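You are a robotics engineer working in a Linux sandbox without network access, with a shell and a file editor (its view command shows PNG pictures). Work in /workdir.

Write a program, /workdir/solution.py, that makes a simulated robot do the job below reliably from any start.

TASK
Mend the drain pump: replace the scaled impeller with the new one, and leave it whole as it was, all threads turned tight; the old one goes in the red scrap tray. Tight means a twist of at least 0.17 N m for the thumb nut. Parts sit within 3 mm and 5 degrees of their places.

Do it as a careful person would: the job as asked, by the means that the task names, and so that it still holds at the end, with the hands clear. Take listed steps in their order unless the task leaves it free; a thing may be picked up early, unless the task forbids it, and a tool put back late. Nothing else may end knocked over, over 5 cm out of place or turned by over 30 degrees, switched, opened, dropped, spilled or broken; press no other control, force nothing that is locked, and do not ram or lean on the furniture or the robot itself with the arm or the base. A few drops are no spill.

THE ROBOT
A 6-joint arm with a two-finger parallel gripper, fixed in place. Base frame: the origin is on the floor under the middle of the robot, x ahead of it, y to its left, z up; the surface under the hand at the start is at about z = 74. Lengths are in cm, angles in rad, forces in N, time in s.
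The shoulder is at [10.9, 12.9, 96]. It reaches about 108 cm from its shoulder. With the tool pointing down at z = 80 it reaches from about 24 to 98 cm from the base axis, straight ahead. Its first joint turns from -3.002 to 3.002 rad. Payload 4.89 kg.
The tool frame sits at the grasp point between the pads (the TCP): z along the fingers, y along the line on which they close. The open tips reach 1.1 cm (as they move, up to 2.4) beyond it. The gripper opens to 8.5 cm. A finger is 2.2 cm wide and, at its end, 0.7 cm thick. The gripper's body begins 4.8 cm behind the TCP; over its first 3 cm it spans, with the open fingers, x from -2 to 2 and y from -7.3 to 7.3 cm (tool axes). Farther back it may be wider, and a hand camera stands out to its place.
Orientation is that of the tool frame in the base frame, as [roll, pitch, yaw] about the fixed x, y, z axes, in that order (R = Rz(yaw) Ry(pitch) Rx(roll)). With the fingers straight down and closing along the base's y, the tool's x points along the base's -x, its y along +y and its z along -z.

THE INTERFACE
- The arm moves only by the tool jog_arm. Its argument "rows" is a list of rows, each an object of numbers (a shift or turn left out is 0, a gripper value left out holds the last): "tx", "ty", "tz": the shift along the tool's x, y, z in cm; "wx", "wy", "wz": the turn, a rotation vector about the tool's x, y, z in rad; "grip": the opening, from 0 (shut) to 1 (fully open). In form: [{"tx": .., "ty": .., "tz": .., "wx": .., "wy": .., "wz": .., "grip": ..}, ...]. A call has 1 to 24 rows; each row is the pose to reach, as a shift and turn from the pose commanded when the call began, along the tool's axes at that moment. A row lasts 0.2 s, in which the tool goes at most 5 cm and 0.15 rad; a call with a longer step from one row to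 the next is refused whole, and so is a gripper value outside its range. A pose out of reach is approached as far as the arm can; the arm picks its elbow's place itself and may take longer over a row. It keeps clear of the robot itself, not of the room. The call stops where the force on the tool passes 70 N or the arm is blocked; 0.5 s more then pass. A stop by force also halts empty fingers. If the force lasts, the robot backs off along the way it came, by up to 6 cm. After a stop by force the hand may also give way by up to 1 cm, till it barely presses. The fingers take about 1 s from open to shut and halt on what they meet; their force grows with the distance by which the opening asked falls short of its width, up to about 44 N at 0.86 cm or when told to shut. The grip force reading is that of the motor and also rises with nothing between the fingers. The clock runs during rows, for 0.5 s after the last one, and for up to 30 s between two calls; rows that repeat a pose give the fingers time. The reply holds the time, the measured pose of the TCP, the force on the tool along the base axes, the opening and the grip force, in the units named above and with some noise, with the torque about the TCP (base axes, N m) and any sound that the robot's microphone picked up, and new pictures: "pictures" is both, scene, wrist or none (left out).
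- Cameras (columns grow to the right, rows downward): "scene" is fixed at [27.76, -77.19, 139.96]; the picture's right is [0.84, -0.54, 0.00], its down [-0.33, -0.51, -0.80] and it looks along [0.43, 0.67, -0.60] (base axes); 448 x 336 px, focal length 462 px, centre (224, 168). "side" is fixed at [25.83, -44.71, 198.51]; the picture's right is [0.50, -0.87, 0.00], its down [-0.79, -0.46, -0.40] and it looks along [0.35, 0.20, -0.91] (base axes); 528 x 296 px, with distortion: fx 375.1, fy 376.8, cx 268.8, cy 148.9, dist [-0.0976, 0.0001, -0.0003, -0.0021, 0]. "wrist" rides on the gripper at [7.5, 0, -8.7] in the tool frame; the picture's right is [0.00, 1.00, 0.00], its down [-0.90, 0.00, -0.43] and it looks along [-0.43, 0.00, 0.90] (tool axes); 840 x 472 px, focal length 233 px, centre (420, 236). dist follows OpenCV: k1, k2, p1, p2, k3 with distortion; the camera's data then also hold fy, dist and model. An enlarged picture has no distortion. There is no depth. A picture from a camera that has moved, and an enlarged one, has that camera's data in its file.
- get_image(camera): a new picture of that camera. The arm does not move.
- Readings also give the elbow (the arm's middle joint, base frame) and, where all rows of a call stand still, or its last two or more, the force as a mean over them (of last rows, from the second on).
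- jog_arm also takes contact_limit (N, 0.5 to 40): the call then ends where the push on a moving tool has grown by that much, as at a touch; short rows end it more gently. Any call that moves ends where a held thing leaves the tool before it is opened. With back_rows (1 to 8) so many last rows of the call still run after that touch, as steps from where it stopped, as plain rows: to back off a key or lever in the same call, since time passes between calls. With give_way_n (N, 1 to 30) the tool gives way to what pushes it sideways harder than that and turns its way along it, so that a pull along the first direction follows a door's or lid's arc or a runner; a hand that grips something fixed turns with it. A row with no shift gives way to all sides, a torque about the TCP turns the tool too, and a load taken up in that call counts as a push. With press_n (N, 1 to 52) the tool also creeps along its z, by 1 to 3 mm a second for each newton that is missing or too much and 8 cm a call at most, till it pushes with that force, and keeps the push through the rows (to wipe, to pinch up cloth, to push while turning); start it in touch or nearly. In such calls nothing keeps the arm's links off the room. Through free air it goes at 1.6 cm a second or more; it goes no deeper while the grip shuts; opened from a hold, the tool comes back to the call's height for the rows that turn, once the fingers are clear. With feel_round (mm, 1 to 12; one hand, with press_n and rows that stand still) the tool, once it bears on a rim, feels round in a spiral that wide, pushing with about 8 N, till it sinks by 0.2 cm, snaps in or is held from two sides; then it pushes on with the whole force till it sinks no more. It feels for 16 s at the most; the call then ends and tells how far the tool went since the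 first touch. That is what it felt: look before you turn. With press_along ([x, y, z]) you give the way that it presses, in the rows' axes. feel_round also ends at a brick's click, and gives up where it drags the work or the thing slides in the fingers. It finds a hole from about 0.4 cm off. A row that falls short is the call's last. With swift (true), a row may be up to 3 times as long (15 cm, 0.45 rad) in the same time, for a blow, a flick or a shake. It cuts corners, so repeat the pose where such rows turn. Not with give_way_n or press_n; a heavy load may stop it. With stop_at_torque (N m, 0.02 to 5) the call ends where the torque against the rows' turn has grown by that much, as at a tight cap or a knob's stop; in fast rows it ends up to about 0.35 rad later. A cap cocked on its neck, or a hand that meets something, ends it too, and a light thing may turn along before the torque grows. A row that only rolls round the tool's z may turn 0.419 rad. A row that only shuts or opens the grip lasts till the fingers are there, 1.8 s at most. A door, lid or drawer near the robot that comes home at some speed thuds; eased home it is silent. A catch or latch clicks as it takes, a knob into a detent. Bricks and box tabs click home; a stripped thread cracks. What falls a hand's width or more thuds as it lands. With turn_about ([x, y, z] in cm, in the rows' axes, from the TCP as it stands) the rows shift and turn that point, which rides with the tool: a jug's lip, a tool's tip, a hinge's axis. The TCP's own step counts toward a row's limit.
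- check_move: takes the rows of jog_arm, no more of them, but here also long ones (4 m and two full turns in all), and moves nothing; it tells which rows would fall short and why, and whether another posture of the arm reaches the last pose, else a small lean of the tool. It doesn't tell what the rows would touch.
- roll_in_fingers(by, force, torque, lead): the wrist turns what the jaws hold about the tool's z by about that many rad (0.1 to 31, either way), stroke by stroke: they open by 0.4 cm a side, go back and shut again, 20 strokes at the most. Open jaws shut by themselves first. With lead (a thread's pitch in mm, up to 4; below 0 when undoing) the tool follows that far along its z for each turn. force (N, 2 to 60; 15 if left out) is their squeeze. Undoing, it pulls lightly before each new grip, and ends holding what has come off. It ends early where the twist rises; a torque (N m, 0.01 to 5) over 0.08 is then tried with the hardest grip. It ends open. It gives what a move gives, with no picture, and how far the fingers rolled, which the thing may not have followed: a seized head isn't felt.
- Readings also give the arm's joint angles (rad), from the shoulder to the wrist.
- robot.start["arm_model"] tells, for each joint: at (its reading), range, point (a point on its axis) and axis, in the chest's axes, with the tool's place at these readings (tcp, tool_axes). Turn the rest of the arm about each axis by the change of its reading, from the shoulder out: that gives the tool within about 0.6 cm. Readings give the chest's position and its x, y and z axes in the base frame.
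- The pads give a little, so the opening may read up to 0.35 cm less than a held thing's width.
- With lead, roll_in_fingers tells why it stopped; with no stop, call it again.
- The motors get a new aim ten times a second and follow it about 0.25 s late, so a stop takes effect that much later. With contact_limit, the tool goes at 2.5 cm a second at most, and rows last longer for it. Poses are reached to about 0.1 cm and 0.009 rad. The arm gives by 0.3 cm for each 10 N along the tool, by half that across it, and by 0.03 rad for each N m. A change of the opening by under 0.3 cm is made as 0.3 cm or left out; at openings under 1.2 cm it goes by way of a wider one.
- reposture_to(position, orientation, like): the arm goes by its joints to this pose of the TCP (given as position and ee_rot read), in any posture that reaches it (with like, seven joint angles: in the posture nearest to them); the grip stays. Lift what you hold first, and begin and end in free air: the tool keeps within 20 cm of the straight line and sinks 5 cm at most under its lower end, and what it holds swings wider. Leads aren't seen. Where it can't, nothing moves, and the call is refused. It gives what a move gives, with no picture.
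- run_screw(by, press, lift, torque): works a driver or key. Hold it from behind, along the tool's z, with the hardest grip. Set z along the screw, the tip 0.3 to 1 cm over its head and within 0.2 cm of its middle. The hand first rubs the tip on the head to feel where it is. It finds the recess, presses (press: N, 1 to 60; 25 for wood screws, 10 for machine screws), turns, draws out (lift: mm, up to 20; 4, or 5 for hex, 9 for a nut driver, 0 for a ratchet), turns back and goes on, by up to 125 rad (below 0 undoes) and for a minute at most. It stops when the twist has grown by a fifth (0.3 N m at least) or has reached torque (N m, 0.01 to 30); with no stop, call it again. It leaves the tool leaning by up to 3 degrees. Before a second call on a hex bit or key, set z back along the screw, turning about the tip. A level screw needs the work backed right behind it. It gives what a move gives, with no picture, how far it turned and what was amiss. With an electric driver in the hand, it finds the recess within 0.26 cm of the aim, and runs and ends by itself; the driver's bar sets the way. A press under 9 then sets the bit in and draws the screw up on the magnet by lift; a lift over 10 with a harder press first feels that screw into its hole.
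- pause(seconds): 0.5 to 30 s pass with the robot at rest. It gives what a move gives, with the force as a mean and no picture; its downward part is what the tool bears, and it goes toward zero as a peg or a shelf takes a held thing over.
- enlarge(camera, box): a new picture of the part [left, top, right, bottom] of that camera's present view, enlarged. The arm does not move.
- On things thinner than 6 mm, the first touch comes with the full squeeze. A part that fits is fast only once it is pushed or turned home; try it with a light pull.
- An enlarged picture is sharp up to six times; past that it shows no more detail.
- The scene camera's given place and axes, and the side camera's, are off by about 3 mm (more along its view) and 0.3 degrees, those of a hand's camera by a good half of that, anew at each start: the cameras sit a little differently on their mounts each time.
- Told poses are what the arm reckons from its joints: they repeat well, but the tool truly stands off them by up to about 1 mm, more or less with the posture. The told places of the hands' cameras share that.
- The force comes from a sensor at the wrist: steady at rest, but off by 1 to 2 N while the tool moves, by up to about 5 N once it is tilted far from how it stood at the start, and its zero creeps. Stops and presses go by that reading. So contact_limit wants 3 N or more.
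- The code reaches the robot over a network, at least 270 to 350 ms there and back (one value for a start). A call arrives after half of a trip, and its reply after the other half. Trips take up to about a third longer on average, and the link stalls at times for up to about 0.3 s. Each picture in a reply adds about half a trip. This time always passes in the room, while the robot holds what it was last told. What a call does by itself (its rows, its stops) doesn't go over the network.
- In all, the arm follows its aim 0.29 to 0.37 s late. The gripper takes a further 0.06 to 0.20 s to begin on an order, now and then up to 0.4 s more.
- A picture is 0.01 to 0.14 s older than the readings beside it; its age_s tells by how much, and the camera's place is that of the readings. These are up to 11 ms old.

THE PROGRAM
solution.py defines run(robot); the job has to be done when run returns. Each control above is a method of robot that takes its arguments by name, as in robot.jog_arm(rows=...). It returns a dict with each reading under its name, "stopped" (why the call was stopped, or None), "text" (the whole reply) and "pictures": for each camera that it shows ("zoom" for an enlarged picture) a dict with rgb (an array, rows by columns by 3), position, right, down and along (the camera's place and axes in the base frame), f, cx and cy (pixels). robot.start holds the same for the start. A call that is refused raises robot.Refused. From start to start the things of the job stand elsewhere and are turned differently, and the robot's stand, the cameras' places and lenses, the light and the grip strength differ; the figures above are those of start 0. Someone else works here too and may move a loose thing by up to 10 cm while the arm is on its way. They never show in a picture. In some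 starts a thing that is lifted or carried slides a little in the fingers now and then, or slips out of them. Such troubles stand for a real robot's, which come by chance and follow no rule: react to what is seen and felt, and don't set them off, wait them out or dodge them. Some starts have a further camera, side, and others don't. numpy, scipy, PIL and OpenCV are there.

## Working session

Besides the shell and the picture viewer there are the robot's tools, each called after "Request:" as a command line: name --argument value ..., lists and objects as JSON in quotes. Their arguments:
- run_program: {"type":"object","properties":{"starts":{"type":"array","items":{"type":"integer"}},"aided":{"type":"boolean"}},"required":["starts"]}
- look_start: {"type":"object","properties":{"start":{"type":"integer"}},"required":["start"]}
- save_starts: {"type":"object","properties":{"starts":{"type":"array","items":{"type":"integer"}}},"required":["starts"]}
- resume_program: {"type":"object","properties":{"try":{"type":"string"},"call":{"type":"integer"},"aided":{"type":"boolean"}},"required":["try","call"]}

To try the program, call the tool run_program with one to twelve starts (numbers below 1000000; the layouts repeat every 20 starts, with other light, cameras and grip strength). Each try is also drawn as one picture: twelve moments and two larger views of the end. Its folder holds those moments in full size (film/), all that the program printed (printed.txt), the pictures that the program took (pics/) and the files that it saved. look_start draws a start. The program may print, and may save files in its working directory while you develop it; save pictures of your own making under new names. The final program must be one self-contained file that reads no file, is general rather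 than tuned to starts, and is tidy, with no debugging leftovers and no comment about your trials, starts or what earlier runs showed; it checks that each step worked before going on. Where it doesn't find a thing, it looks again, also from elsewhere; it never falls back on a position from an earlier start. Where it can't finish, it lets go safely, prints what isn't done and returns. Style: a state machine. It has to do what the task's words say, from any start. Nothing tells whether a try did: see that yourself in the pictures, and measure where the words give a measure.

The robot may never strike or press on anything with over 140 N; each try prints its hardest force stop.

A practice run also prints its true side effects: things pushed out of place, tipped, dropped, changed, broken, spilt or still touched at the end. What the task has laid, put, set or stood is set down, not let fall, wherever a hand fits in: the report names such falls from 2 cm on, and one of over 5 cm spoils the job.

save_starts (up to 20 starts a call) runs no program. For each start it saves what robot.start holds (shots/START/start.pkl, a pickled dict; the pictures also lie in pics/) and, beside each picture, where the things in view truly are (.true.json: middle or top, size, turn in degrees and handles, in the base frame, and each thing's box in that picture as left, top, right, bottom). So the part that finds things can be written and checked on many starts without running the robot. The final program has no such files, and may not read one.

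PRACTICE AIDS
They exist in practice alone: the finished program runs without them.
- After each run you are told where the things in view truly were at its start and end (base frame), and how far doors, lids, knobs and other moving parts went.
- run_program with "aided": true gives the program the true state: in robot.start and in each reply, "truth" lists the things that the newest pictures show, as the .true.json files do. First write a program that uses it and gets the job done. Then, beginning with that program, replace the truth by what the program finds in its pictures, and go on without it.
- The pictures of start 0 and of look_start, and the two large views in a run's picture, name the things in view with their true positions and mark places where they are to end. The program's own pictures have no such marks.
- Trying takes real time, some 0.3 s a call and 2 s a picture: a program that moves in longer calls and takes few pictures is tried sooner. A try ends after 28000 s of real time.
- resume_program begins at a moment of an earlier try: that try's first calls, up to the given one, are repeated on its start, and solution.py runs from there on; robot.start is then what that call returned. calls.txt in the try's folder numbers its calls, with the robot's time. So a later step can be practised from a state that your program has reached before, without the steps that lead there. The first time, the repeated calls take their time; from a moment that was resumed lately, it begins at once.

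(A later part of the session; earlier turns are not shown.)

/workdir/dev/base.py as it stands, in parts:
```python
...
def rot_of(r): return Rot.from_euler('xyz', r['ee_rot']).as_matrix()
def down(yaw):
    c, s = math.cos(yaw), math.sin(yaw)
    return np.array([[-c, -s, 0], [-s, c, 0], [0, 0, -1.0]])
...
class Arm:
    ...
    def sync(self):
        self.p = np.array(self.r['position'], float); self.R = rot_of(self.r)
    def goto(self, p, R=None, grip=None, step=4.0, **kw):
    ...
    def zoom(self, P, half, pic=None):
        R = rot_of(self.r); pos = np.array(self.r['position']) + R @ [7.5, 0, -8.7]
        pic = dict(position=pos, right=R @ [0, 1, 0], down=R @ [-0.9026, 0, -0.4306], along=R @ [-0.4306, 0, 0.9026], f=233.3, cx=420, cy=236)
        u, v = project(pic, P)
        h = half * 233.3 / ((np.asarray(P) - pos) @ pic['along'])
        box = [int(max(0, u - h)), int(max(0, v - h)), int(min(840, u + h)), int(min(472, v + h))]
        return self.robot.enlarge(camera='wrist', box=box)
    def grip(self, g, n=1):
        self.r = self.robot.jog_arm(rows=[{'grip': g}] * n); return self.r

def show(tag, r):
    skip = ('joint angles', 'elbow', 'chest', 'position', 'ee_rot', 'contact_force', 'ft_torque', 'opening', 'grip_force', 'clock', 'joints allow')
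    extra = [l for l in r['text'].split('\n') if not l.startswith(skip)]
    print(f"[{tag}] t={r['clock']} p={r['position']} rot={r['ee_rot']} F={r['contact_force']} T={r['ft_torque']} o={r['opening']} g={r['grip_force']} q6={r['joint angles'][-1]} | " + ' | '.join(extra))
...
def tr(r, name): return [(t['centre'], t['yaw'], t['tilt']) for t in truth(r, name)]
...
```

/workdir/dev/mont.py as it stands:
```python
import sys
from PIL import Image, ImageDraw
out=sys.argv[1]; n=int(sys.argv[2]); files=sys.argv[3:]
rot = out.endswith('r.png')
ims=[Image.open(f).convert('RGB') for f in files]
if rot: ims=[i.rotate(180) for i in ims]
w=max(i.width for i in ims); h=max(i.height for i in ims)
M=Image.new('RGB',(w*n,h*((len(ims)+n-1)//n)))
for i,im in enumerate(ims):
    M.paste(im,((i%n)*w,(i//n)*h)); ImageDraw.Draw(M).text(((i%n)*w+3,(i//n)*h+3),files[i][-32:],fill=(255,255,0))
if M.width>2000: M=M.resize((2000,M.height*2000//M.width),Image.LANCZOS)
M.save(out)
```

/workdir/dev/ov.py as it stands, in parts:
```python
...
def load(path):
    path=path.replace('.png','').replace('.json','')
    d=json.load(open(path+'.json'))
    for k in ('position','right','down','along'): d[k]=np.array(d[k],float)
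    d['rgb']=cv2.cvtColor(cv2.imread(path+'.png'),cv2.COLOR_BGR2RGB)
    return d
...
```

View /tmp/b.png

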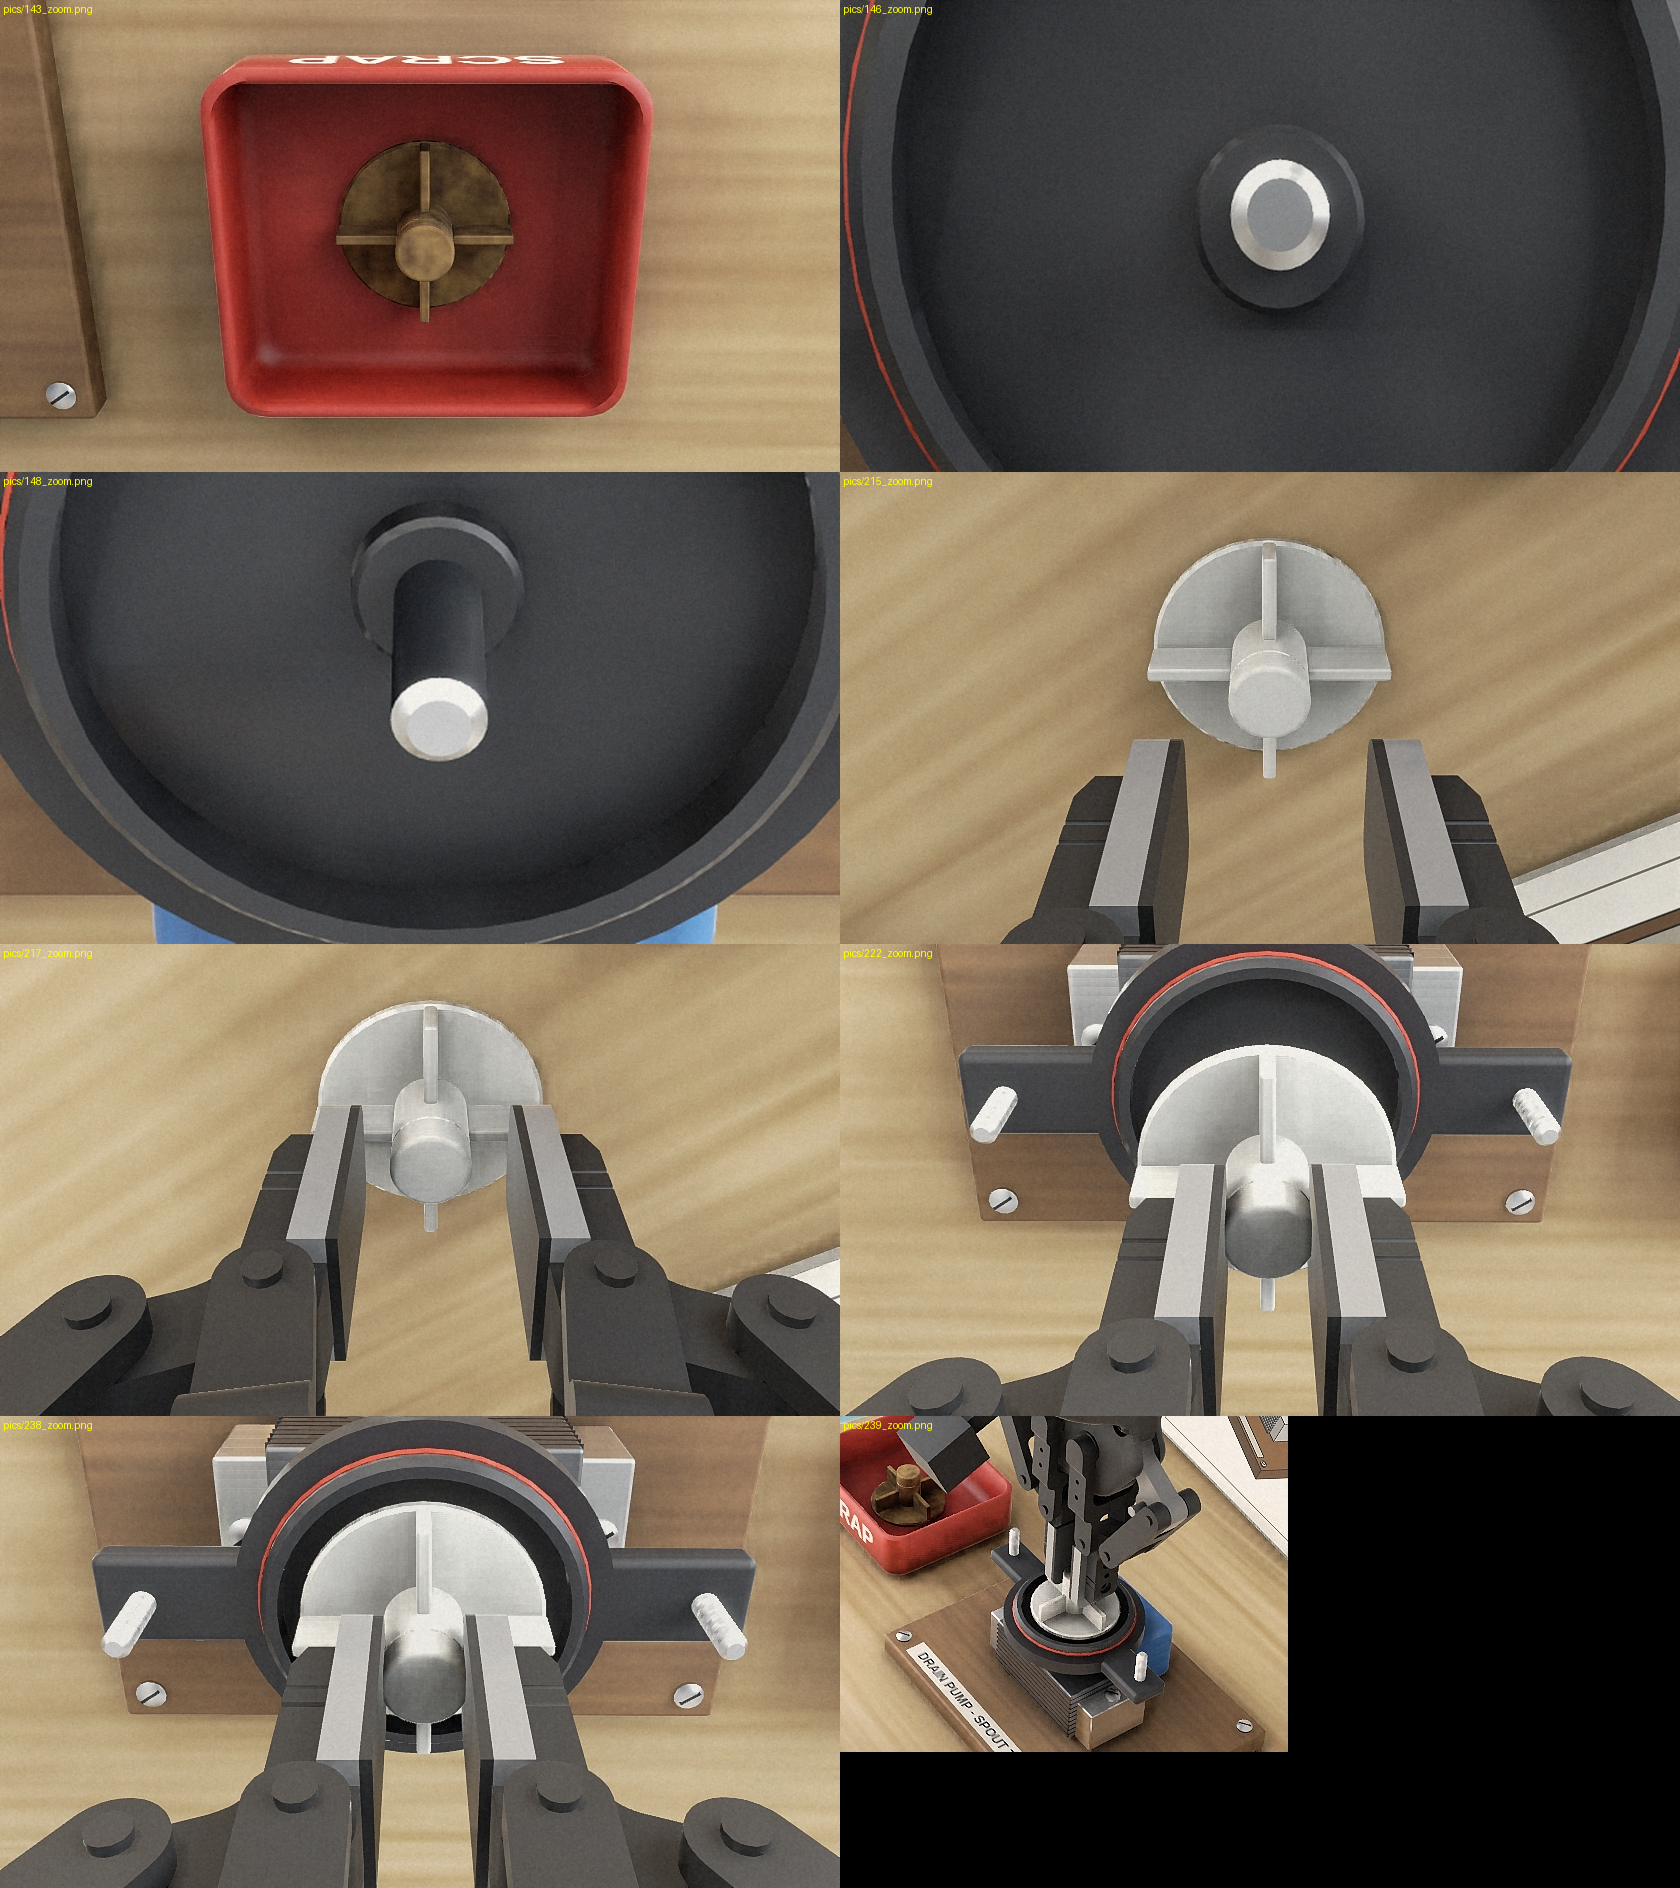

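```bash
cd /workdir; cat > /tmp/t.py <<'EOF'
import json, numpy as np, pickle
from scipy.spatial.transform import Rotation as Rot
np.set_printoptions(precision=3,suppress=True,linewidth=200)
L=json.load(open('runs/008_start0/backlash.json'))
M=pickle.load(open('shots/0/start.pkl','rb'))['arm_model']
def fk(q):
    R=np.eye(3); t=np.zeros(3)
    for i in range(7):
        ax=np.array(M['axis'][i]); pt=np.array(M['point'][i])
        if not ax.any(): continue
        Ri=Rot.from_rotvec(ax/np.linalg.norm(ax)*(q[i]-M['at'][i])).as_matrix()
        t=t+R@(pt-Ri@pt); R=R@Ri
    return R@np.array(M['tcp'])+t+[0,0,96], R@np.array(M['tool_axes']).T
def jac(q):
    p,R=fk(q); J=[]
    for i in (0,1,3,4,5,6):
        d=np.array(q,float); d[i]+=1e-5; p2,R2=fk(d)
        J.append(np.r_[p2-p,Rot.from_matrix(R2@R.T).as_rotvec()]/1e-5)
    return np.array(J).T
prev=None
for l in L:
    J=jac(l['q'])
    e=np.r_[np.array(l['mp'])-l['p'],Rot.from_matrix(Rot.from_euler('xyz',l['mr']).as_matrix()@np.array(l['R']).T).as_rotvec()]
    d=np.r_[np.array(l['p'])-prev,0,0,0] if prev is not None else np.zeros(6)
    prev=np.array(l['p'])
    print(d[:3],e[:3],'dq',np.round(np.linalg.solve(J,d)*1e3,1),'eq',np.round(np.linalg.solve(J,e)*1e3,1))
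EOF
python3 /tmp/t.py
```

```text
[0. 0. 0.] [ 0.116  0.004 -0.129] dq [ 0. -0. -0. -0. -0. -0.] eq [ 1.1  6.1 -8.  -8.   0.1 -0.5]
[ 0.003 -0.016  0.011] [ 0.113  0.03  -0.14 ] dq [-0.2  0.1 -0.5 -0.4  0.  -0.2] eq [ 1.4  5.9 -7.4 -7.6  0.1 -0.2]
[ 0.039  0.028 -0.021] [ 0.074  0.002 -0.119] dq [ 0.7  0.7 -0.6  0.1 -0.   0.7] eq [ 0.7  5.2 -6.8 -7.8  0.1 -0.9]
[0. 0. 0.] [ 0.074  0.002 -0.119] dq [ 0. -0. -0. -0. -0. -0.] eq [ 0.7  5.2 -6.8 -7.8  0.1 -0.9]
[-0.038 -0.019  0.001] [ 0.112  0.02  -0.12 ] dq [-0.6 -0.6  0.9  0.3  0.  -0.6] eq [ 1.3  5.8 -7.7 -8.1  0.1 -0.3]
[-0.07  -0.007 -0.037] [ 0.112 -0.063 -0.083] dq [-0.7 -0.9  2.5  1.6  0.  -0.7] eq [ 0.3  6.1 -9.3 -9.4  0.1 -1.3]
[-0.022 -0.016 -0.009] [ 0.144 -0.047 -0.073] dq [-0.4 -0.2  0.6  0.4  0.  -0.4] eq [  0.8   6.5 -10.2  -9.9   0.1  -0.8]
[0. 0. 0.] [ 0.144 -0.047 -0.073] dq [ 0. -0. -0. -0. -0. -0.] eq [  0.8   6.5 -10.2  -9.9   0.1  -0.8]
[ 0.012  0.031 -0.004] [ 0.131 -0.078 -0.069] dq [ 0.5 -0.   0.1  0.1 -0.   0.5] eq [  0.3   6.5 -10.3 -10.    0.1  -1.3]
[ 0.041 -0.02   0.011] [ 0.09  -0.058 -0.08 ] dq [ 0.1  0.9 -1.7 -0.8 -0.   0.1] eq [ 0.2  5.6 -8.6 -9.1  0.1 -1.4]
[ 0.027  0.003 -0.022] [ 0.063 -0.061 -0.058] dq [ 0.3  0.7 -0.6  0.2 -0.   0.3] eq [-0.1  4.9 -8.  -9.3  0.1 -1.7]
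[0. 0. 0.] [ 0.063 -0.061 -0.058] dq [ 0. -0. -0. -0. -0. -0.] eq [-0.1  4.9 -8.  -9.3  0.1 -1.7]
[-0.028 -0.014  0.007] [ 0.091 -0.047 -0.064] dq [-0.4 -0.5  0.6  0.1  0.  -0.4] eq [ 0.3  5.4 -8.6 -9.4  0.1 -1.3]
[-0.03  -0.006 -0.005] [ 0.121 -0.041 -0.06 ] dq [-0.3 -0.5  0.9  0.4  0.  -0.3] eq [ 0.6  5.8 -9.5 -9.9  0.1 -0.9]
[0.016 0.006 0.011] [ 0.095 -0.047 -0.07 ] dq [ 0.2  0.1 -0.5 -0.4 -0.   0.2] eq [ 0.3  5.5 -8.7 -9.4  0.1 -1.3]
[0. 0. 0.] [ 0.105 -0.047 -0.07 ] dq [ 0. -0. -0. -0. -0. -0.] eq [ 0.4  5.7 -9.  -9.5  0.1 -1.2]
[-0.02  -0.004  0.024] [ 0.125 -0.043 -0.094] dq [-0.2 -0.6  0.3 -0.3  0.  -0.2] eq [ 0.6  6.3 -9.3 -9.2  0.1 -0.9]
[ 0.045 -0.038  0.045] [ 0.08  -0.016 -0.039] dq [-0.1  0.7 -2.5 -1.8  0.  -0.1] eq [ 0.6  4.6 -8.1 -9.7  0.1 -1. ]
[0.04  0.023 0.008] [ 0.039 -0.039 -0.047] dq [ 0.6  0.5 -1.  -0.5 -0.   0.6] eq [-0.1  4.1 -7.1 -9.1  0.1 -1.7]
[0. 0. 0.] [ 0.039 -0.039 -0.047] dq [ 0. -0. -0. -0. -0. -0.] eq [-0.1  4.1 -7.1 -9.1  0.1 -1.7]
[-0.031  0.146  0.196] [ 0.151 -0.025 -0.053] dq [ 1.5 -4.1  1.  -3.1 -0.   1.5] eq [  1.1   6.2 -10.3 -10.3   0.1  -0.5]
[0.18  0.132 0.036] [ 0.071  0.004 -0.019] dq [ 3.2  1.9 -4.1 -2.2 -0.   3.2] eq [ 0.7  4.  -7.8 -9.9  0.1 -2.9]
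[-0.121 -0.     0.066] [ 0.071 -0.046 -0.034] dq [-1.1 -3.   3.1  0.   0.  -1.1] eq [ 0.1  4.7 -8.3 -9.8  0.1 -1.5]
[0. 0. 0.] [ 0.101 -0.036 -0.064] dq [ 0. -0. -0. -0. -0. -0.] eq [ 0.5  5.5 -8.8 -9.5  0.1 -1.1]
[-0.129  0.04   0.043] [ 0.15  -0.016 -0.077] dq [-0.7 -3.3  4.2  0.8  0.  -0.7] eq [ 1.2  6.4 -9.9 -9.7  0.1 -0.4]
[ 0.07  -0.118 -0.066] [ 0.081 -0.037 -0.021] dq [-0.8  3.1 -3.2 -0.1  0.  -0.8] eq [  0.3   4.6  -8.6 -10.2   0.1  -1.3]
[-0.044 -0.117  0.174] [ 0.094 -0.01  -0.095] dq [-1.8 -1.6 -2.3 -4.   0.  -1.8] eq [ 0.8  5.4 -7.8 -8.6  0.1 -0.8]
[0. 0. 0.] [ 0.094 -0.01  -0.095] dq [ 0. -0. -0. -0. -0. -0.] eq [ 0.8  5.4 -7.8 -8.6  0.1 -0.8]
[-0.05   0.033 -0.026] [ 0.144 -0.043 -0.069] dq [-0.  -1.   2.3  1.4  0.  -0. ] eq [  0.8   6.4 -10.2  -9.9   0.1  -0.8]
[0.158 0.132 0.063] [ 0.076 -0.005 -0.033] dq [ 3.   1.2 -3.8 -2.6 -0.   3. ] eq [ 0.7  4.4 -7.9 -9.7  0.1 -2.9]
[-0.22   0.005  0.068] [ 0.156 -0.04  -0.111] dq [-1.9 -5.1  6.2  1.2  0.  -1.9] eq [  1.    7.1 -10.   -9.1   0.1  -0.6]
[0. 0. 0.] [ 0.156 -0.04  -0.121] dq [ 0. -0. -0. -0. -0. -0.] eq [ 1.   7.2 -9.9 -8.9  0.1 -0.6]
[ 0.1   -0.062  0.182] [ 0.135 -0.028 -0.103] dq [ 0.2  0.6 -6.2 -5.6 -0.   0.2] eq [ 0.9  6.5 -9.3 -9.   0.1 -0.7]
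[-0.132 -0.066  0.094] [ 0.138  0.008 -0.077] dq [-2.  -2.9  2.1 -0.9  0.  -2. ] eq [ 1.4  5.9 -9.1 -9.3  0.1 -0.2]
[0.005 0.2   0.019] [ 0.113 -0.063 -0.086] dq [ 2.5 -1.9  2.6  0.6 -0.   2.5] eq [ 0.3  6.2 -9.3 -9.2  0.1 -1.3]
[0. 0. 0.] [ 0.113 -0.063 -0.096] dq [ 0. -0. -0. -0. -0. -0.] eq [ 0.3  6.3 -9.1 -9.   0.1 -1.3]
[-0.063 -0.038 -0.109] [ 0.156 -0.035 -0.107] dq [-1.   0.3  2.7  2.9  0.  -1. ] eq [  1.    7.  -10.   -9.1   0.1  -0.6]
[-0.128  0.063  0.058] [ 0.074 -0.088 -0.045] dq [-0.4 -3.7  4.3  0.6  0.  -0.4] eq [-0.4  5.2 -8.9 -9.8  0.1 -1.9]
[ 0.129 -0.075  0.169] [ 0.074 -0.072 -0.044] dq [ 0.3  1.4 -7.1 -5.7 -0.   0.3] eq [-0.2  5.1 -8.7 -9.7  0.1 -1.7]
[0. 0. 0.] [ 0.084 -0.082 -0.034] dq [ 0. -0. -0. -0. -0. -0.] eq [ -0.2   5.3  -9.3 -10.1   0.1  -1.8]
[-0.086  0.472 -0.13 ] [ 0.06  -0.055 -0.074] dq [ 5.  -4.6 11.   6.5 -0.   5. ] eq [-0.1  5.  -7.6 -8.8  0.1 -3.7]
[-0.221  0.075  0.309] [ 0.111 -0.03  -0.103] dq [-1.1 -8.3  4.4 -3.9  0.  -1.1] eq [ 0.7  6.  -8.4 -8.5  0.1 -0.9]
[ 0.048 -0.176 -0.402] [ 0.093  0.006 -0.101] dq [-1.7  6.8  0.5  7.4  0.  -1.7] eq [  1.4   6.1  -9.1 -10.8   1.3  -0.2]
[0. 0. 0.] [ 0.103  0.006 -0.091] dq [ 0. -0. -0. -0. -0. -0.] eq [ 1.   5.4 -7.8 -8.6  0.1 -0.5]
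[-0.42   0.151  0.297] [ 0.123 -0.035 -0.078] dq [ -2.  -12.7  11.7  -1.    0.   -2. ] eq [ 0.7  6.  -9.1 -9.2  0.1 -0.8]
[-0.049 -0.322  0.262] [ 0.163 -0.052 -0.02 ] dq [-4.4 -0.8 -6.3 -7.   0.  -4.4] eq [  0.9   6.4 -11.3 -11.1   0.1  -0.7]
[-0.384 -0.214  0.186] [ 0.157 -0.029 -0.036] dq [-6.1 -7.4  6.4 -1.   0.  -6.1] eq [  1.2   6.2 -10.5 -10.5   0.2  -0.4]
[0. 0. 0.] [ 0.157 -0.039 -0.036] dq [ 0. -0. -0. -0. -0. -0.] eq [  1.    6.3 -10.7 -10.5   0.2  -0.5]
[-0.675  0.116 -0.174] [ 0.102 -0.044 -0.031] dq [ -4.9 -12.2  24.1  12.    0.   -4.9] eq [  0.5   5.2  -9.  -10.    0.2  -1.1]
[ 0.033 -0.023  0.061] [ 0.079 -0.022 -0.102] dq [ 0.   0.2 -2.  -1.8 -0.   0. ] eq [ 0.6  5.3 -7.2 -8.   0.2 -1. ]
[ 0.208 -0.228  0.426] [ 0.091 -0.074 -0.088] dq [ -0.8   1.7 -14.8 -13.1   0.   -0.8] eq [ 0.   5.9 -8.5 -8.7  0.2 -1.6]
[0. 0. 0.] [ 0.101 -0.064 -0.078] dq [ 0. -0. -0. -0. -0. -0.] eq [ 0.2  5.9 -8.8 -9.   0.2 -1.3]
[0.218 0.253 0.349] [ 0.123 -0.117 -0.038] dq [ 5.1 -1.7 -7.2 -9.  -0.   5.1] eq [  0.2   7.2 -12.4 -12.9   1.4  -1.3]
[0.236 0.253 0.023] [ 0.117 -0.031 -0.07 ] dq [ 5.3  2.  -3.8 -1.8 -0.   5.3] eq [  1.2   6.6 -10.6 -11.7   1.4  -0.4]
[-0.428 -0.041 -0.231] [ 0.115 -0.11  -0.03 ] dq [-4.5 -5.5 15.2  9.7  0.  -4.5] eq [ -0.2   6.1 -10.4 -10.5   0.2  -1.8]
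[0. 0. 0.] [ 0.105 -0.11  -0.04 ] dq [ 0. -0. -0. -0. -0. -0.] eq [ -0.3   6.  -10.  -10.1   0.2  -1.9]
[-0.427  0.078 -0.171] [ 0.131 -0.028 -0.089] dq [-3.1 -7.1 16.   8.9  0.  -3.1] eq [ 1.   6.3 -8.9 -8.8  0.2 -0.6]
[-0.309 -0.313  0.081] [ 0.1   -0.045 -0.04 ] dq [-6.8 -3.9  3.7 -0.2  0.  -6.8] eq [ 0.5  5.3 -8.8 -9.7  0.3 -3.1]
[ 0.108  0.397 -0.004] [ 0.133 -0.051 -0.045] dq [ 5.9 -1.6  2.5  1.  -0.   5.9] eq [ 0.7  6.  -9.8 -9.9  0.2 -0.9]
[0. 0. 0.] [ 0.133 -0.051 -0.045] dq [ 0. -0. -0. -0. -0. -0.] eq [ 0.7  6.  -9.8 -9.9  0.2 -0.9]
```

```bash
cd /workdir; tail -4 runs/008_start0/calls.txt; cat >> dev/base.py <<'EOF'
def fine(a, p, R, n=4, tol=0.035):
    p = np.array(p, float)
    for i in range(n):
        a.goto(p, R)
        mp = np.array(a.r['position']); mR = rot_of(a.r)
        w = Rot.from_matrix(mR @ a.R.T).as_rotvec()
        ok = np.linalg.norm((mp - p)[:2]) < tol and np.linalg.norm(w) < 0.004
        a.p = a.p + 0.6 * (mp - a.p); a.R = Rot.from_rotvec(0.6 * w).as_matrix() @ a.R
        if ok: break
    print('   fine', i + 1, np.round(mp - p, 2), np.round(w, 3))
EOF
cat dev/base.py > solution.py; cat >> solution.py <<'EOF'

def run(robot):
    a = Arm(robot)
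    C = np.array([67.3, -29, 81.5])
    for i in range(6):
        show('push', a.goto(a.p - [0, 0, 0.2]))
        if a.r['contact_force'][2] > 25: break
    a.goto(a.p + [0, 0, 0.7])
    a.grip(0.3)
    a.goto(a.p + [0, 0, 5]); a.sync()
    r = a.zoom(C, 4); print(tr(r, 'new impeller'))
    Rh = down(math.radians(1))
    fine(a, [50, -29.18, 89], Rh); a.grip(0.55)
    a.goto([50, -29.18, 80.0], contact_limit=5); a.sync()
    fine(a, [50, -29.18, 80.0], Rh)
    show('shut', a.grip(0))
    a.goto([50, -29.18, 90]); a.goto([67.3, -29, 90], down(0))
    fine(a, [67.3, -29, 88.2], down(0))
    r = a.zoom(C + [0, 0, 1], 6); print(tr(r, 'pump housing'))
    for dx, dy, yaw in ((0, 0, 0), (0.1, 0, 0), (0, 0.1, 0), (-0.1, 0, 0), (0, -0.1, 0), (0, 0, 0.02), (0, 0, -0.02), (0.2, 0, 0), (0, 0.2, 0), (-0.2, 0, 0), (0, -0.2, 0), (0, 0, 0.04), (0, 0, 0)):
        fine(a, [67.3 + dx, -29 + dy, 88.2], down(yaw))
        for k in range(6):
            a.goto(a.p - [0, 0, 0.45], step=0.15)
            if a.r['contact_force'][2] > 8: break
        show(f'{dx} {dy} {yaw}', a.r)
        print('   ', tr(a.r, 'pump housing'))
        if (dx, dy, yaw) == (0, 0, 0): a.zoom(C, 6)
        a.goto(np.r_[a.p[:2], 88.2])
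    for k in range(10):
        a.goto(a.p - [0, 0, 0.3], step=0.15); show('down', a.r)
        if a.r['contact_force'][2] > 20: break
    r = a.zoom(C + [0, 0, 1], 6); print(tr(r, 'pump housing'))
EOF
```

```text
209 542.2 s jog_arm
210 543.4 s jog_arm
211 543.8 s enlarge
212 544.4 s enlarge
```

Request:
resume_program --try "runs/008_start0" --call 210 --aided true

```text
start 0: the program ran to its end; ended at 757 s after 146 calls; force stops 0; side effects: pump housing is still touched; picture: runs/009_start0/film.png
truly, at the start (base frame, cm): new impeller middle [74.8, -41.8, 75.2], turned 56.0 degrees; pump housing middle [66.1, -29.0, 83.0], turned -90.0 degrees; thumb nut middle [67.3, -23.8, 82.8], turned -90.0 degrees; thumb nut middle [67.3, -34.2, 82.8], turned -90.0 degrees; scrap tray top [68.3, -12.0, 74.4], turned -90.0 degrees; red scrap tray middle [68.3, -12.0, 75.5], turned -90.0 degrees; drain pump leaflet middle [93.9, -22.0, 87.3], turned -96.0 degrees
truly, at the end (base frame, cm): new impeller middle [67.3, -29.0, 81.5], turned 90.0 degrees; pump housing middle [66.1, -28.7, 83.0], turned -103.0 degrees; thumb nut middle [51.9, -20.1, 76.2], turned -28.0 degrees; thumb nut middle [52.0, -37.9, 76.2], turned 24.0 degrees; scaled impeller middle [68.3, -12.0, 75.6], turned -90.0 degrees; scrap tray top [68.3, -12.0, 74.4], turned -90.0 degrees; red scrap tray middle [68.3, -12.0, 75.5], turned -90.0 degrees; drain pump leaflet middle [93.9, -22.0, 87.3], turned -96.0 degrees; rubber diaphragm middle [65.9, -59.2, 75.1], turned 90.0 degrees; rubber diaphragm middle [70.5, -59.2, 75.1], turned 90.0 degrees; rubber diaphragm middle [61.3, -59.2, 75.1], turned 90.0 degrees; flow limiter middle [75.8, -59.2, 75.6], turned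 90.0 degrees; brass hose union middle [81.0, -59.2, 77.2], turned 90.0 degrees; grey seal tray middle [70.8, -62.2, 74.7], turned -90.0 degrees; steel plunger middle [68.3, -65.8, 76.1], turned 90.0 degrees; steel plunger middle [73.3, -65.8, 76.1], turned 90.0 degrees
  0.01 0.04] [ 0.002  0.002 -0.004]
[0 0.2 0] t=686.8 p=[67.31, -28.88, 87.44] rot=[3.127, 0.003, -3.14] F=[-2.5, -0.7, 12.4] T=[0.6, -0.01, 0.12] o=3.03 g=43.7 q6=-0.646 | 
    [([66.1, -28.6, 84.6], -102.0, 1)]
   fine 4 [-0.01 -0.06  0.01] [-0.002 -0.002 -0.002]
[-0.2 0 0] t=698.5 p=[67.11, -29.14, 87.42] rot=[3.128, 0.004, -3.142] F=[-0.9, -3.1, 12.0] T=[0.4, 0.01, 0.04] o=3.03 g=43.7 q6=-0.648 | 
    [([65.9, -28.8, 84.5], -102.0, 1)]
   fine 1 [ 0.   -0.01 -0.04] [ 0.004 -0.    -0.001]
[0 -0.2 0] t=712.1 p=[67.36, -29.15, 85.93] rot=[-3.138, 0.002, -3.14] F=[-2.5, 2.6, 9.9] T=[-0.11, -0.02, -0.1] o=3.03 g=43.6 q6=-0.642 | 
    [([66.1, -28.9, 83.1], -102.0, 0)]
   fine 4 [0.04 0.   0.04] [-0.004  0.003 -0.   ]
[0 0 0.04] t=723.8 p=[67.34, -29.05, 87.52] rot=[-3.138, 0.0, -3.101] F=[0.1, 0.9, 12.3] T=[-0.32, 0.13, 0.03] o=2.99 g=44.1 q6=-0.681 | 
    [([66.1, -28.8, 84.7], -100.0, 0)]
   fine 4 [ 0.03 -0.03  0.04] [ 0.004 -0.003 -0.006]
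[0 0 0] t=740.6 p=[67.36, -29.04, 85.92] rot=[-3.14, 0.002, 3.137] F=[-0.5, 1.0, 7.2] T=[-0.59, 0.05, -0.01] o=2.99 g=43.5 q6=-0.635 | 
    [([66.1, -28.8, 83.1], -103.0, 0)]
[down] t=743.8 p=[67.31, -28.95, 87.87] rot=[3.138, 0.004, 3.136] F=[-0.1, 0.2, 0.7] T=[-0.07, 0.0, 0.04] o=2.99 g=43.8 q6=-0.637 | 
[down] t=745.3 p=[67.3, -28.96, 87.55] rot=[3.138, 0.004, 3.136] F=[0.1, 0.3, 0.5] T=[-0.07, 0.02, 0.03] o=2.99 g=44.0 q6=-0.637 | 
[down] t=746.7 p=[67.3, -28.98, 87.29] rot=[3.138, 0.004, 3.136] F=[-0.6, -0.3, 0.5] T=[0.02, -0.07, 0.03] o=2.99 g=43.2 q6=-0.637 | 
[down] t=748.1 p=[67.34, -28.96, 86.98] rot=[3.138, 0.004, 3.136] F=[-0.8, -0.1, 0.6] T=[-0.04, -0.08, 0.03] o=2.99 g=44.0 q6=-0.637 | 
[down] t=749.5 p=[67.31, -28.97, 86.68] rot=[3.138, 0.004, 3.136] F=[-0.1, 0.1, 0.7] T=[-0.04, 0.0, 0.05] o=2.99 g=43.6 q6=-0.637 | 
[down] t=750.9 p=[67.32, -28.97, 86.38] rot=[3.138, 0.004, 3.136] F=[0.5, -0.2, 0.4] T=[-0.01, 0.08, 0.03] o=2.99 g=44.2 q6=-0.637 | 
[down] t=752.4 p=[67.33, -28.96, 86.07] rot=[3.138, 0.004, 3.136] F=[-0.1, -0.5, 0.3] T=[0.04, -0.01, 0.04] o=2.99 g=43.8 q6=-0.637 | 
[down] t=753.8 p=[67.33, -28.96, 85.9] rot=[-3.142, 0.003, 3.136] F=[0.1, 0.4, 2.7] T=[-0.14, 0.0, 0.05] o=2.99 g=43.1 q6=-0.635 | 
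[down] t=755.2 p=[67.34, -28.99, 85.89] rot=[-3.142, 0.003, 3.136] F=[-1.1, 1.5, 9.9] T=[-0.3, 0.09, 0.03] o=2.99 g=43.6 q6=-0.635 | 
[down] t=756.6 p=[67.35, -29.0, 85.88] rot=[3.14, 0.005, 3.136] F=[0.2, 0.5, 15.2] T=[-0.12, 0.1, 0.04] o=2.99 g=43.3 q6=-0.637 | 
[([66.1, -28.7, 83.1], -103.0, 0)]
```

```bash
cd /workdir; cd runs/009*; cat printed.txt | cut -c1-160; python3 /workdir/dev/mont.py /tmp/b.png 2 $(ls pics/*zoom.png | tail -4)
```

```text
[push] t=544.7 p=[67.43, -29.03, 84.18] rot=[3.138, -0.003, -3.135] F=[-2.2, 2.0, 16.6] T=[0.01, 0.12, 0.01] o=1.39 g=44.0 q6=-0.648 | 
[push] t=545.9 p=[67.43, -29.03, 84.18] rot=[3.14, 0.0, -3.135] F=[-1.3, 1.6, 19.8] T=[-0.04, 0.06, 0.02] o=1.39 g=43.6 q6=-0.648 | 
[push] t=547.2 p=[67.43, -29.03, 84.17] rot=[3.138, -0.002, -3.135] F=[-4.0, 3.5, 24.6] T=[0.01, 0.17, 0.02] o=1.39 g=43.5 q6=-0.648 | 
[push] t=548.4 p=[67.43, -29.02, 84.13] rot=[-3.142, 0.002, -3.134] F=[-2.6, 3.0, 27.5] T=[-0.01, 0.17, 0.02] o=1.39 g=44.3 q6=-0.648 | 
[([67.3, -29.0, 81.5], 90.0, 0)]
   fine 4 [ 0.06  0.04 -0.05] [ 0.004 -0.003 -0.002]
   fine 3 [-0.02  0.02 -0.04] [-0.002  0.002 -0.003]
[shut] t=571.5 p=[50.0, -29.17, 80.04] rot=[-3.14, 0.0, -3.127] F=[0.1, 0.2, 0.7] T=[-0.04, 0.04, 0.01] o=3.09 g=43.9 q6=-0.855 | mean force: [0.06, 0.48, 0.85]
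   fine 4 [-0.05  0.04  0.02] [-0.    -0.002 -0.006]
[([66.0, -28.9, 85.2], -95.0, 2)]
   fine 3 [ 0.01 -0.02  0.08] [ 0.001 -0.003  0.002]
[0 0 0] t=589.9 p=[67.32, -29.04, 87.6] rot=[3.141, 0.003, -3.14] F=[-1.5, 1.8, 15.5] T=[0.08, 0.18, -0.03] o=3.09 g=43.5 q6=-0.644 | 
    [([66.1, -28.9, 84.6], -95.0, 2)]
   fine 4 [ 0.03 -0.04 -0.01] [-0.004  0.002 -0.001]
[0.1 0 0] t=602.1 p=[67.44, -29.06, 87.58] rot=[-3.14, -0.002, 3.141] F=[-1.3, 2.0, 14.6] T=[0.03, 0.22, -0.02] o=3.09 g=43.9 q6=-0.639 | 
    [([66.2, -28.9, 84.6], -95.0, 1)]
   fine 4 [ 0.03  0.05 -0.01] [-0.002  0.002 -0.001]
[0 0.1 0] t=613.7 p=[67.39, -28.9, 87.57] rot=[-3.14, -0.002, 3.141] F=[-1.8, 2.1, 14.9] T=[0.04, 0.17, -0.02] o=3.09 g=43.3 q6=-0.639 | 
    [([66.2, -28.8, 84.6], -95.0, 1)]
   fine 4 [0.05 0.03 0.08] [-0.002  0.002  0.   ]
[-0.1 0 0] t=625.4 p=[67.25, -28.98, 87.56] rot=[-3.14, 0.005, -3.141] F=[-0.9, 0.9, 14.7] T=[-0.14, 0.09, 0.06] o=3.09 g=43.2 q6=-0.642 | 
    [([66.1, -28.9, 84.6], -96.0, 1)]
   fine 4 [-0.01  0.02 -0.05] [-0.002 -0.002  0.001]
[0 -0.1 0] t=635.0 p=[67.34, -29.08, 87.57] rot=[-3.14, 0.002, -3.141] F=[-1.2, 0.7, 8.2] T=[0.21, 0.11, 0.1] o=3.09 g=44.2 q6=-0.642 | 
    [([66.1, -29.0, 84.6], -96.0, 1)]
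   fine 4 [0.02 0.03 0.01] [-0.002 -0.002 -0.002]
[0 0 0.02] t=646.6 p=[67.36, -29.01, 87.57] rot=[-3.14, 0.002, -3.124] F=[-2.4, 2.1, 16.1] T=[0.17, 0.13, 0.05] o=3.09 g=43.6 q6=-0.658 | 
    [([66.2, -28.9, 84.6], -95.0, 1)]
   fine 4 [0.01 0.02 0.03] [ 0.001 -0.002 -0.005]
[0 0 -0.02] t=663.8 p=[67.39, -29.03, 85.95] rot=[-3.141, 0.0, 3.118] F=[-0.7, 0.0, 8.0] T=[0.36, -0.06, 0.02] o=3.03 g=43.8 q6=-0.616 | 
    [([66.2, -28.8, 83.1], -102.0, 0)]
   fine 4 [-0.06  0.02  0.02] [-0.001 -0.     0.006]
[0.2 0 0] t=675.3 p=[67.54, -28.99, 87.43] rot=[-3.124, 0.002, -3.136] F=[-1.0, 2.3, 11.5] T=[-0.44, 0.03, -0.01] o=3.03 g=44.0 q6=-0.639 | 
    [([66.3, -28.8, 84.5], -101.0, 1)]
   fine 4 [0.   0.01 0.04] [ 0.002  0.002 -0.004]
[0 0.2 0] t=686.8 p=[67.31, -28.88, 87.44] rot=[3.127, 0.003, -3.14] F=[-2.5, -0.7, 12.4] T=[0.6, -0.01, 0.12] o=3.03 g=43.7 q6=-0.646 | 
    [([66.1, -28.6, 84.6], -102.0, 1)]
   fine 4 [-0.01 -0.06  0.01] [-0.002 -0.002 -0.002]
[-0.2 0 0] t=698.5 p=[67.11, -29.14, 87.42] rot=[3.128, 0.004, -3.142] F=[-0.9, -3.1, 12.0] T=[0.4, 0.01, 0.04] o=3.03 g=43.7 q6=-0.648 | 
    [([65.9, -28.8, 84.5], -102.0, 1)]
   fine 1 [ 0.   -0.01 -0.04] [ 0.004 -0.    -0.001]
[0 -0.2 0] t=712.1 p=[67.36, -29.15, 85.93] rot=[-3.138, 0.002, -3.14] F=[-2.5, 2.6, 9.9] T=[-0.11, -0.02, -0.1] o=3.03 g=43.6 q6=-0.642 | 
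    [([66.1, -28.9, 83.1], -102.0, 0)]
   fine 4 [0.04 0.   0.04] [-0.004  0.003 -0.   ]
[0 0 0.04] t=723.8 p=[67.34, -29.05, 87.52] rot=[-3.138, 0.0, -3.101] F=[0.1, 0.9, 12.3] T=[-0.32, 0.13, 0.03] o=2.99 g=44.1 q6=-0.681 | 
    [([66.1, -28.8, 84.7], -100.0, 0)]
   fine 4 [ 0.03 -0.03  0.04] [ 0.004 -0.003 -0.006]
[0 0 0] t=740.6 p=[67.36, -29.04, 85.92] rot=[-3.14, 0.002, 3.137] F=[-0.5, 1.0, 7.2] T=[-0.59, 0.05, -0.01] o=2.99 g=43.5 q6=-0.635 | 
    [([66.1, -28.8, 83.1], -103.0, 0)]
[down] t=743.8 p=[67.31, -28.95, 87.87] rot=[3.138, 0.004, 3.136] F=[-0.1, 0.2, 0.7] T=[-0.07, 0.0, 0.04] o=2.99 g=43.8 q6=-0.637 | 
[down] t=745.3 p=[67.3, -28.96, 87.55] rot=[3.138, 0.004, 3.136] F=[0.1, 0.3, 0.5] T=[-0.07, 0.02, 0.03] o=2.99 g=44.0 q6=-0.637 | 
[down] t=746.7 p=[67.3, -28.98, 87.29] rot=[3.138, 0.004, 3.136] F=[-0.6, -0.3, 0.5] T=[0.02, -0.07, 0.03] o=2.99 g=43.2 q6=-0.637 | 
[down] t=748.1 p=[67.34, -28.96, 86.98] rot=[3.138, 0.004, 3.136] F=[-0.8, -0.1, 0.6] T=[-0.04, -0.08, 0.03] o=2.99 g=44.0 q6=-0.637 | 
[down] t=749.5 p=[67.31, -28.97, 86.68] rot=[3.138, 0.004, 3.136] F=[-0.1, 0.1, 0.7] T=[-0.04, 0.0, 0.05] o=2.99 g=43.6 q6=-0.637 | 
[down] t=750.9 p=[67.32, -28.97, 86.38] rot=[3.138, 0.004, 3.136] F=[0.5, -0.2, 0.4] T=[-0.01, 0.08, 0.03] o=2.99 g=44.2 q6=-0.637 | 
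[down] t=752.4 p=[67.33, -28.96, 86.07] rot=[3.138, 0.004, 3.136] F=[-0.1, -0.5, 0.3] T=[0.04, -0.01, 0.04] o=2.99 g=43.8 q6=-0.637 | 
[down] t=753.8 p=[67.33, -28.96, 85.9] rot=[-3.142, 0.003, 3.136] F=[0.1, 0.4, 2.7] T=[-0.14, 0.0, 0.05] o=2.99 g=43.1 q6=-0.635 | 
[down] t=755.2 p=[67.34, -28.99, 85.89] rot=[-3.142, 0.003, 3.136] F=[-1.1, 1.5, 9.9] T=[-0.3, 0.09, 0.03] o=2.99 g=43.6 q6=-0.635 | 
[down] t=756.6 p=[67.35, -29.0, 85.88] rot=[3.14, 0.005, 3.136] F=[0.2, 0.5, 15.2] T=[-0.12, 0.1, 0.04] o=2.99 g=43.3 q6=-0.637 | 
[([66.1, -28.7, 83.1], -103.0, 0)]
```

View /tmp/b.png

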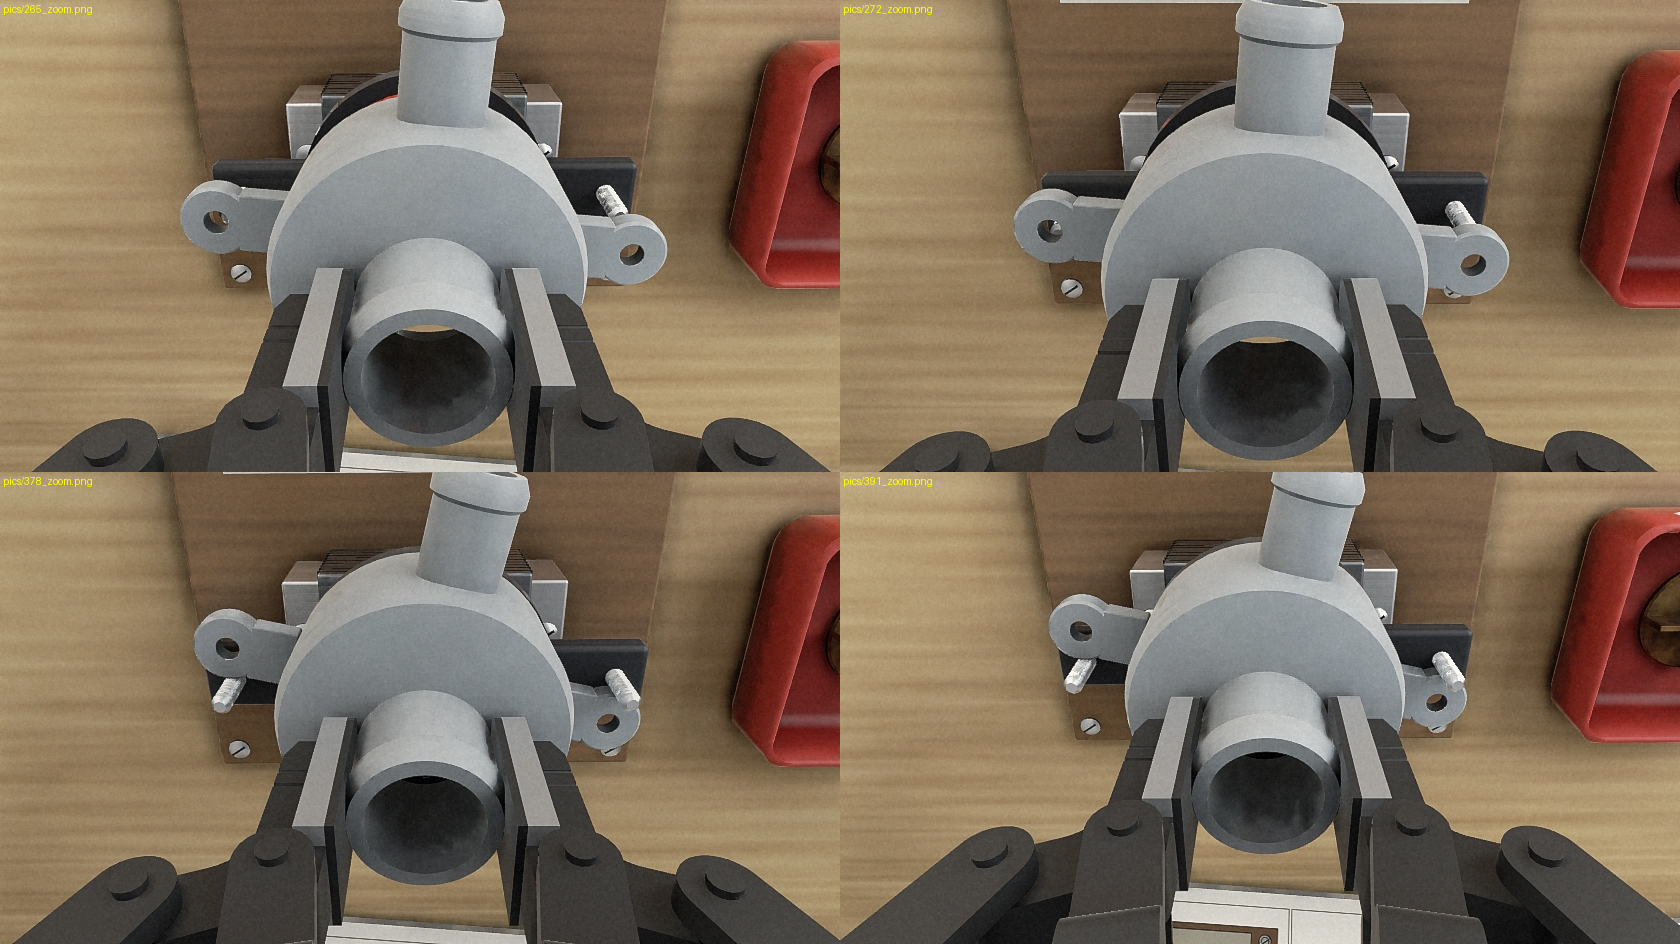

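```bash
cd /workdir; cat dev/base.py > solution.py; cat >> solution.py <<'EOF'

def run(robot):
    a = Arm(robot)
    C = np.array([67.3, -29, 81.5])
    a.goto(a.p - [0, 0, 0.5])
    a.goto(a.p + [0, 0, 0.7])
    a.grip(0.3)
    a.goto(a.p + [0, 0, 5]); a.sync()
    Y = math.radians(15)
    Rh = down(math.radians(1) + Y)
    fine(a, [50, -29.18, 89], Rh, n=2); a.grip(0.55); r = a.zoom([50, -29.18, 76], 7)
    a.goto([50, -29.18, 80.0], contact_limit=5); a.sync()
    fine(a, [50, -29.18, 80.0], Rh, n=2); r = a.zoom([50, -29.18, 76], 6)
    show('shut', a.grip(0)); r = a.zoom([50, -29.18, 76], 6); print(tr(r, 'pump housing'))
    a.goto([50, -29.18, 90]); a.goto([67.3, -29, 90], down(Y))
    fine(a, [67.3, -29, 88.2], down(Y))
    r = a.zoom(C + [0, 0, 1], 6); print(tr(r, 'pump housing'))
    for dx, dy, yaw in ((0, 0, 0), (0.1, 0, 0), (0, 0.1, 0), (-0.1, 0, 0), (0, -0.1, 0), (0, 0, 0.02), (0, 0, -0.02), (0.2, 0, 0), (0, 0.2, 0), (-0.2, 0, 0), (0, -0.2, 0), (0, 0, 0)):
        fine(a, [67.3 + dx, -29 + dy, 88.2], down(yaw + Y), n=2)
        for k in range(4):
            a.goto(a.p - [0, 0, 0.45], step=0.15)
            if a.r['contact_force'][2] > 6: break
        show(f'{dx} {dy} {yaw}', a.r)
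        print('   ', tr(a.r, 'pump housing'))
        if (dx, dy, yaw) == (0, 0, 0): a.zoom(C, 6)
        a.goto(np.r_[a.p[:2], 88.2])
    for k in range(10):
        a.goto(a.p - [0, 0, 0.3], step=0.15); show('down', a.r)
        if a.r['contact_force'][2] > 15: break
    r = a.zoom(C + [0, 0, 1], 6); print(tr(r, 'pump housing'))
EOF
```

```text
(no output)
```

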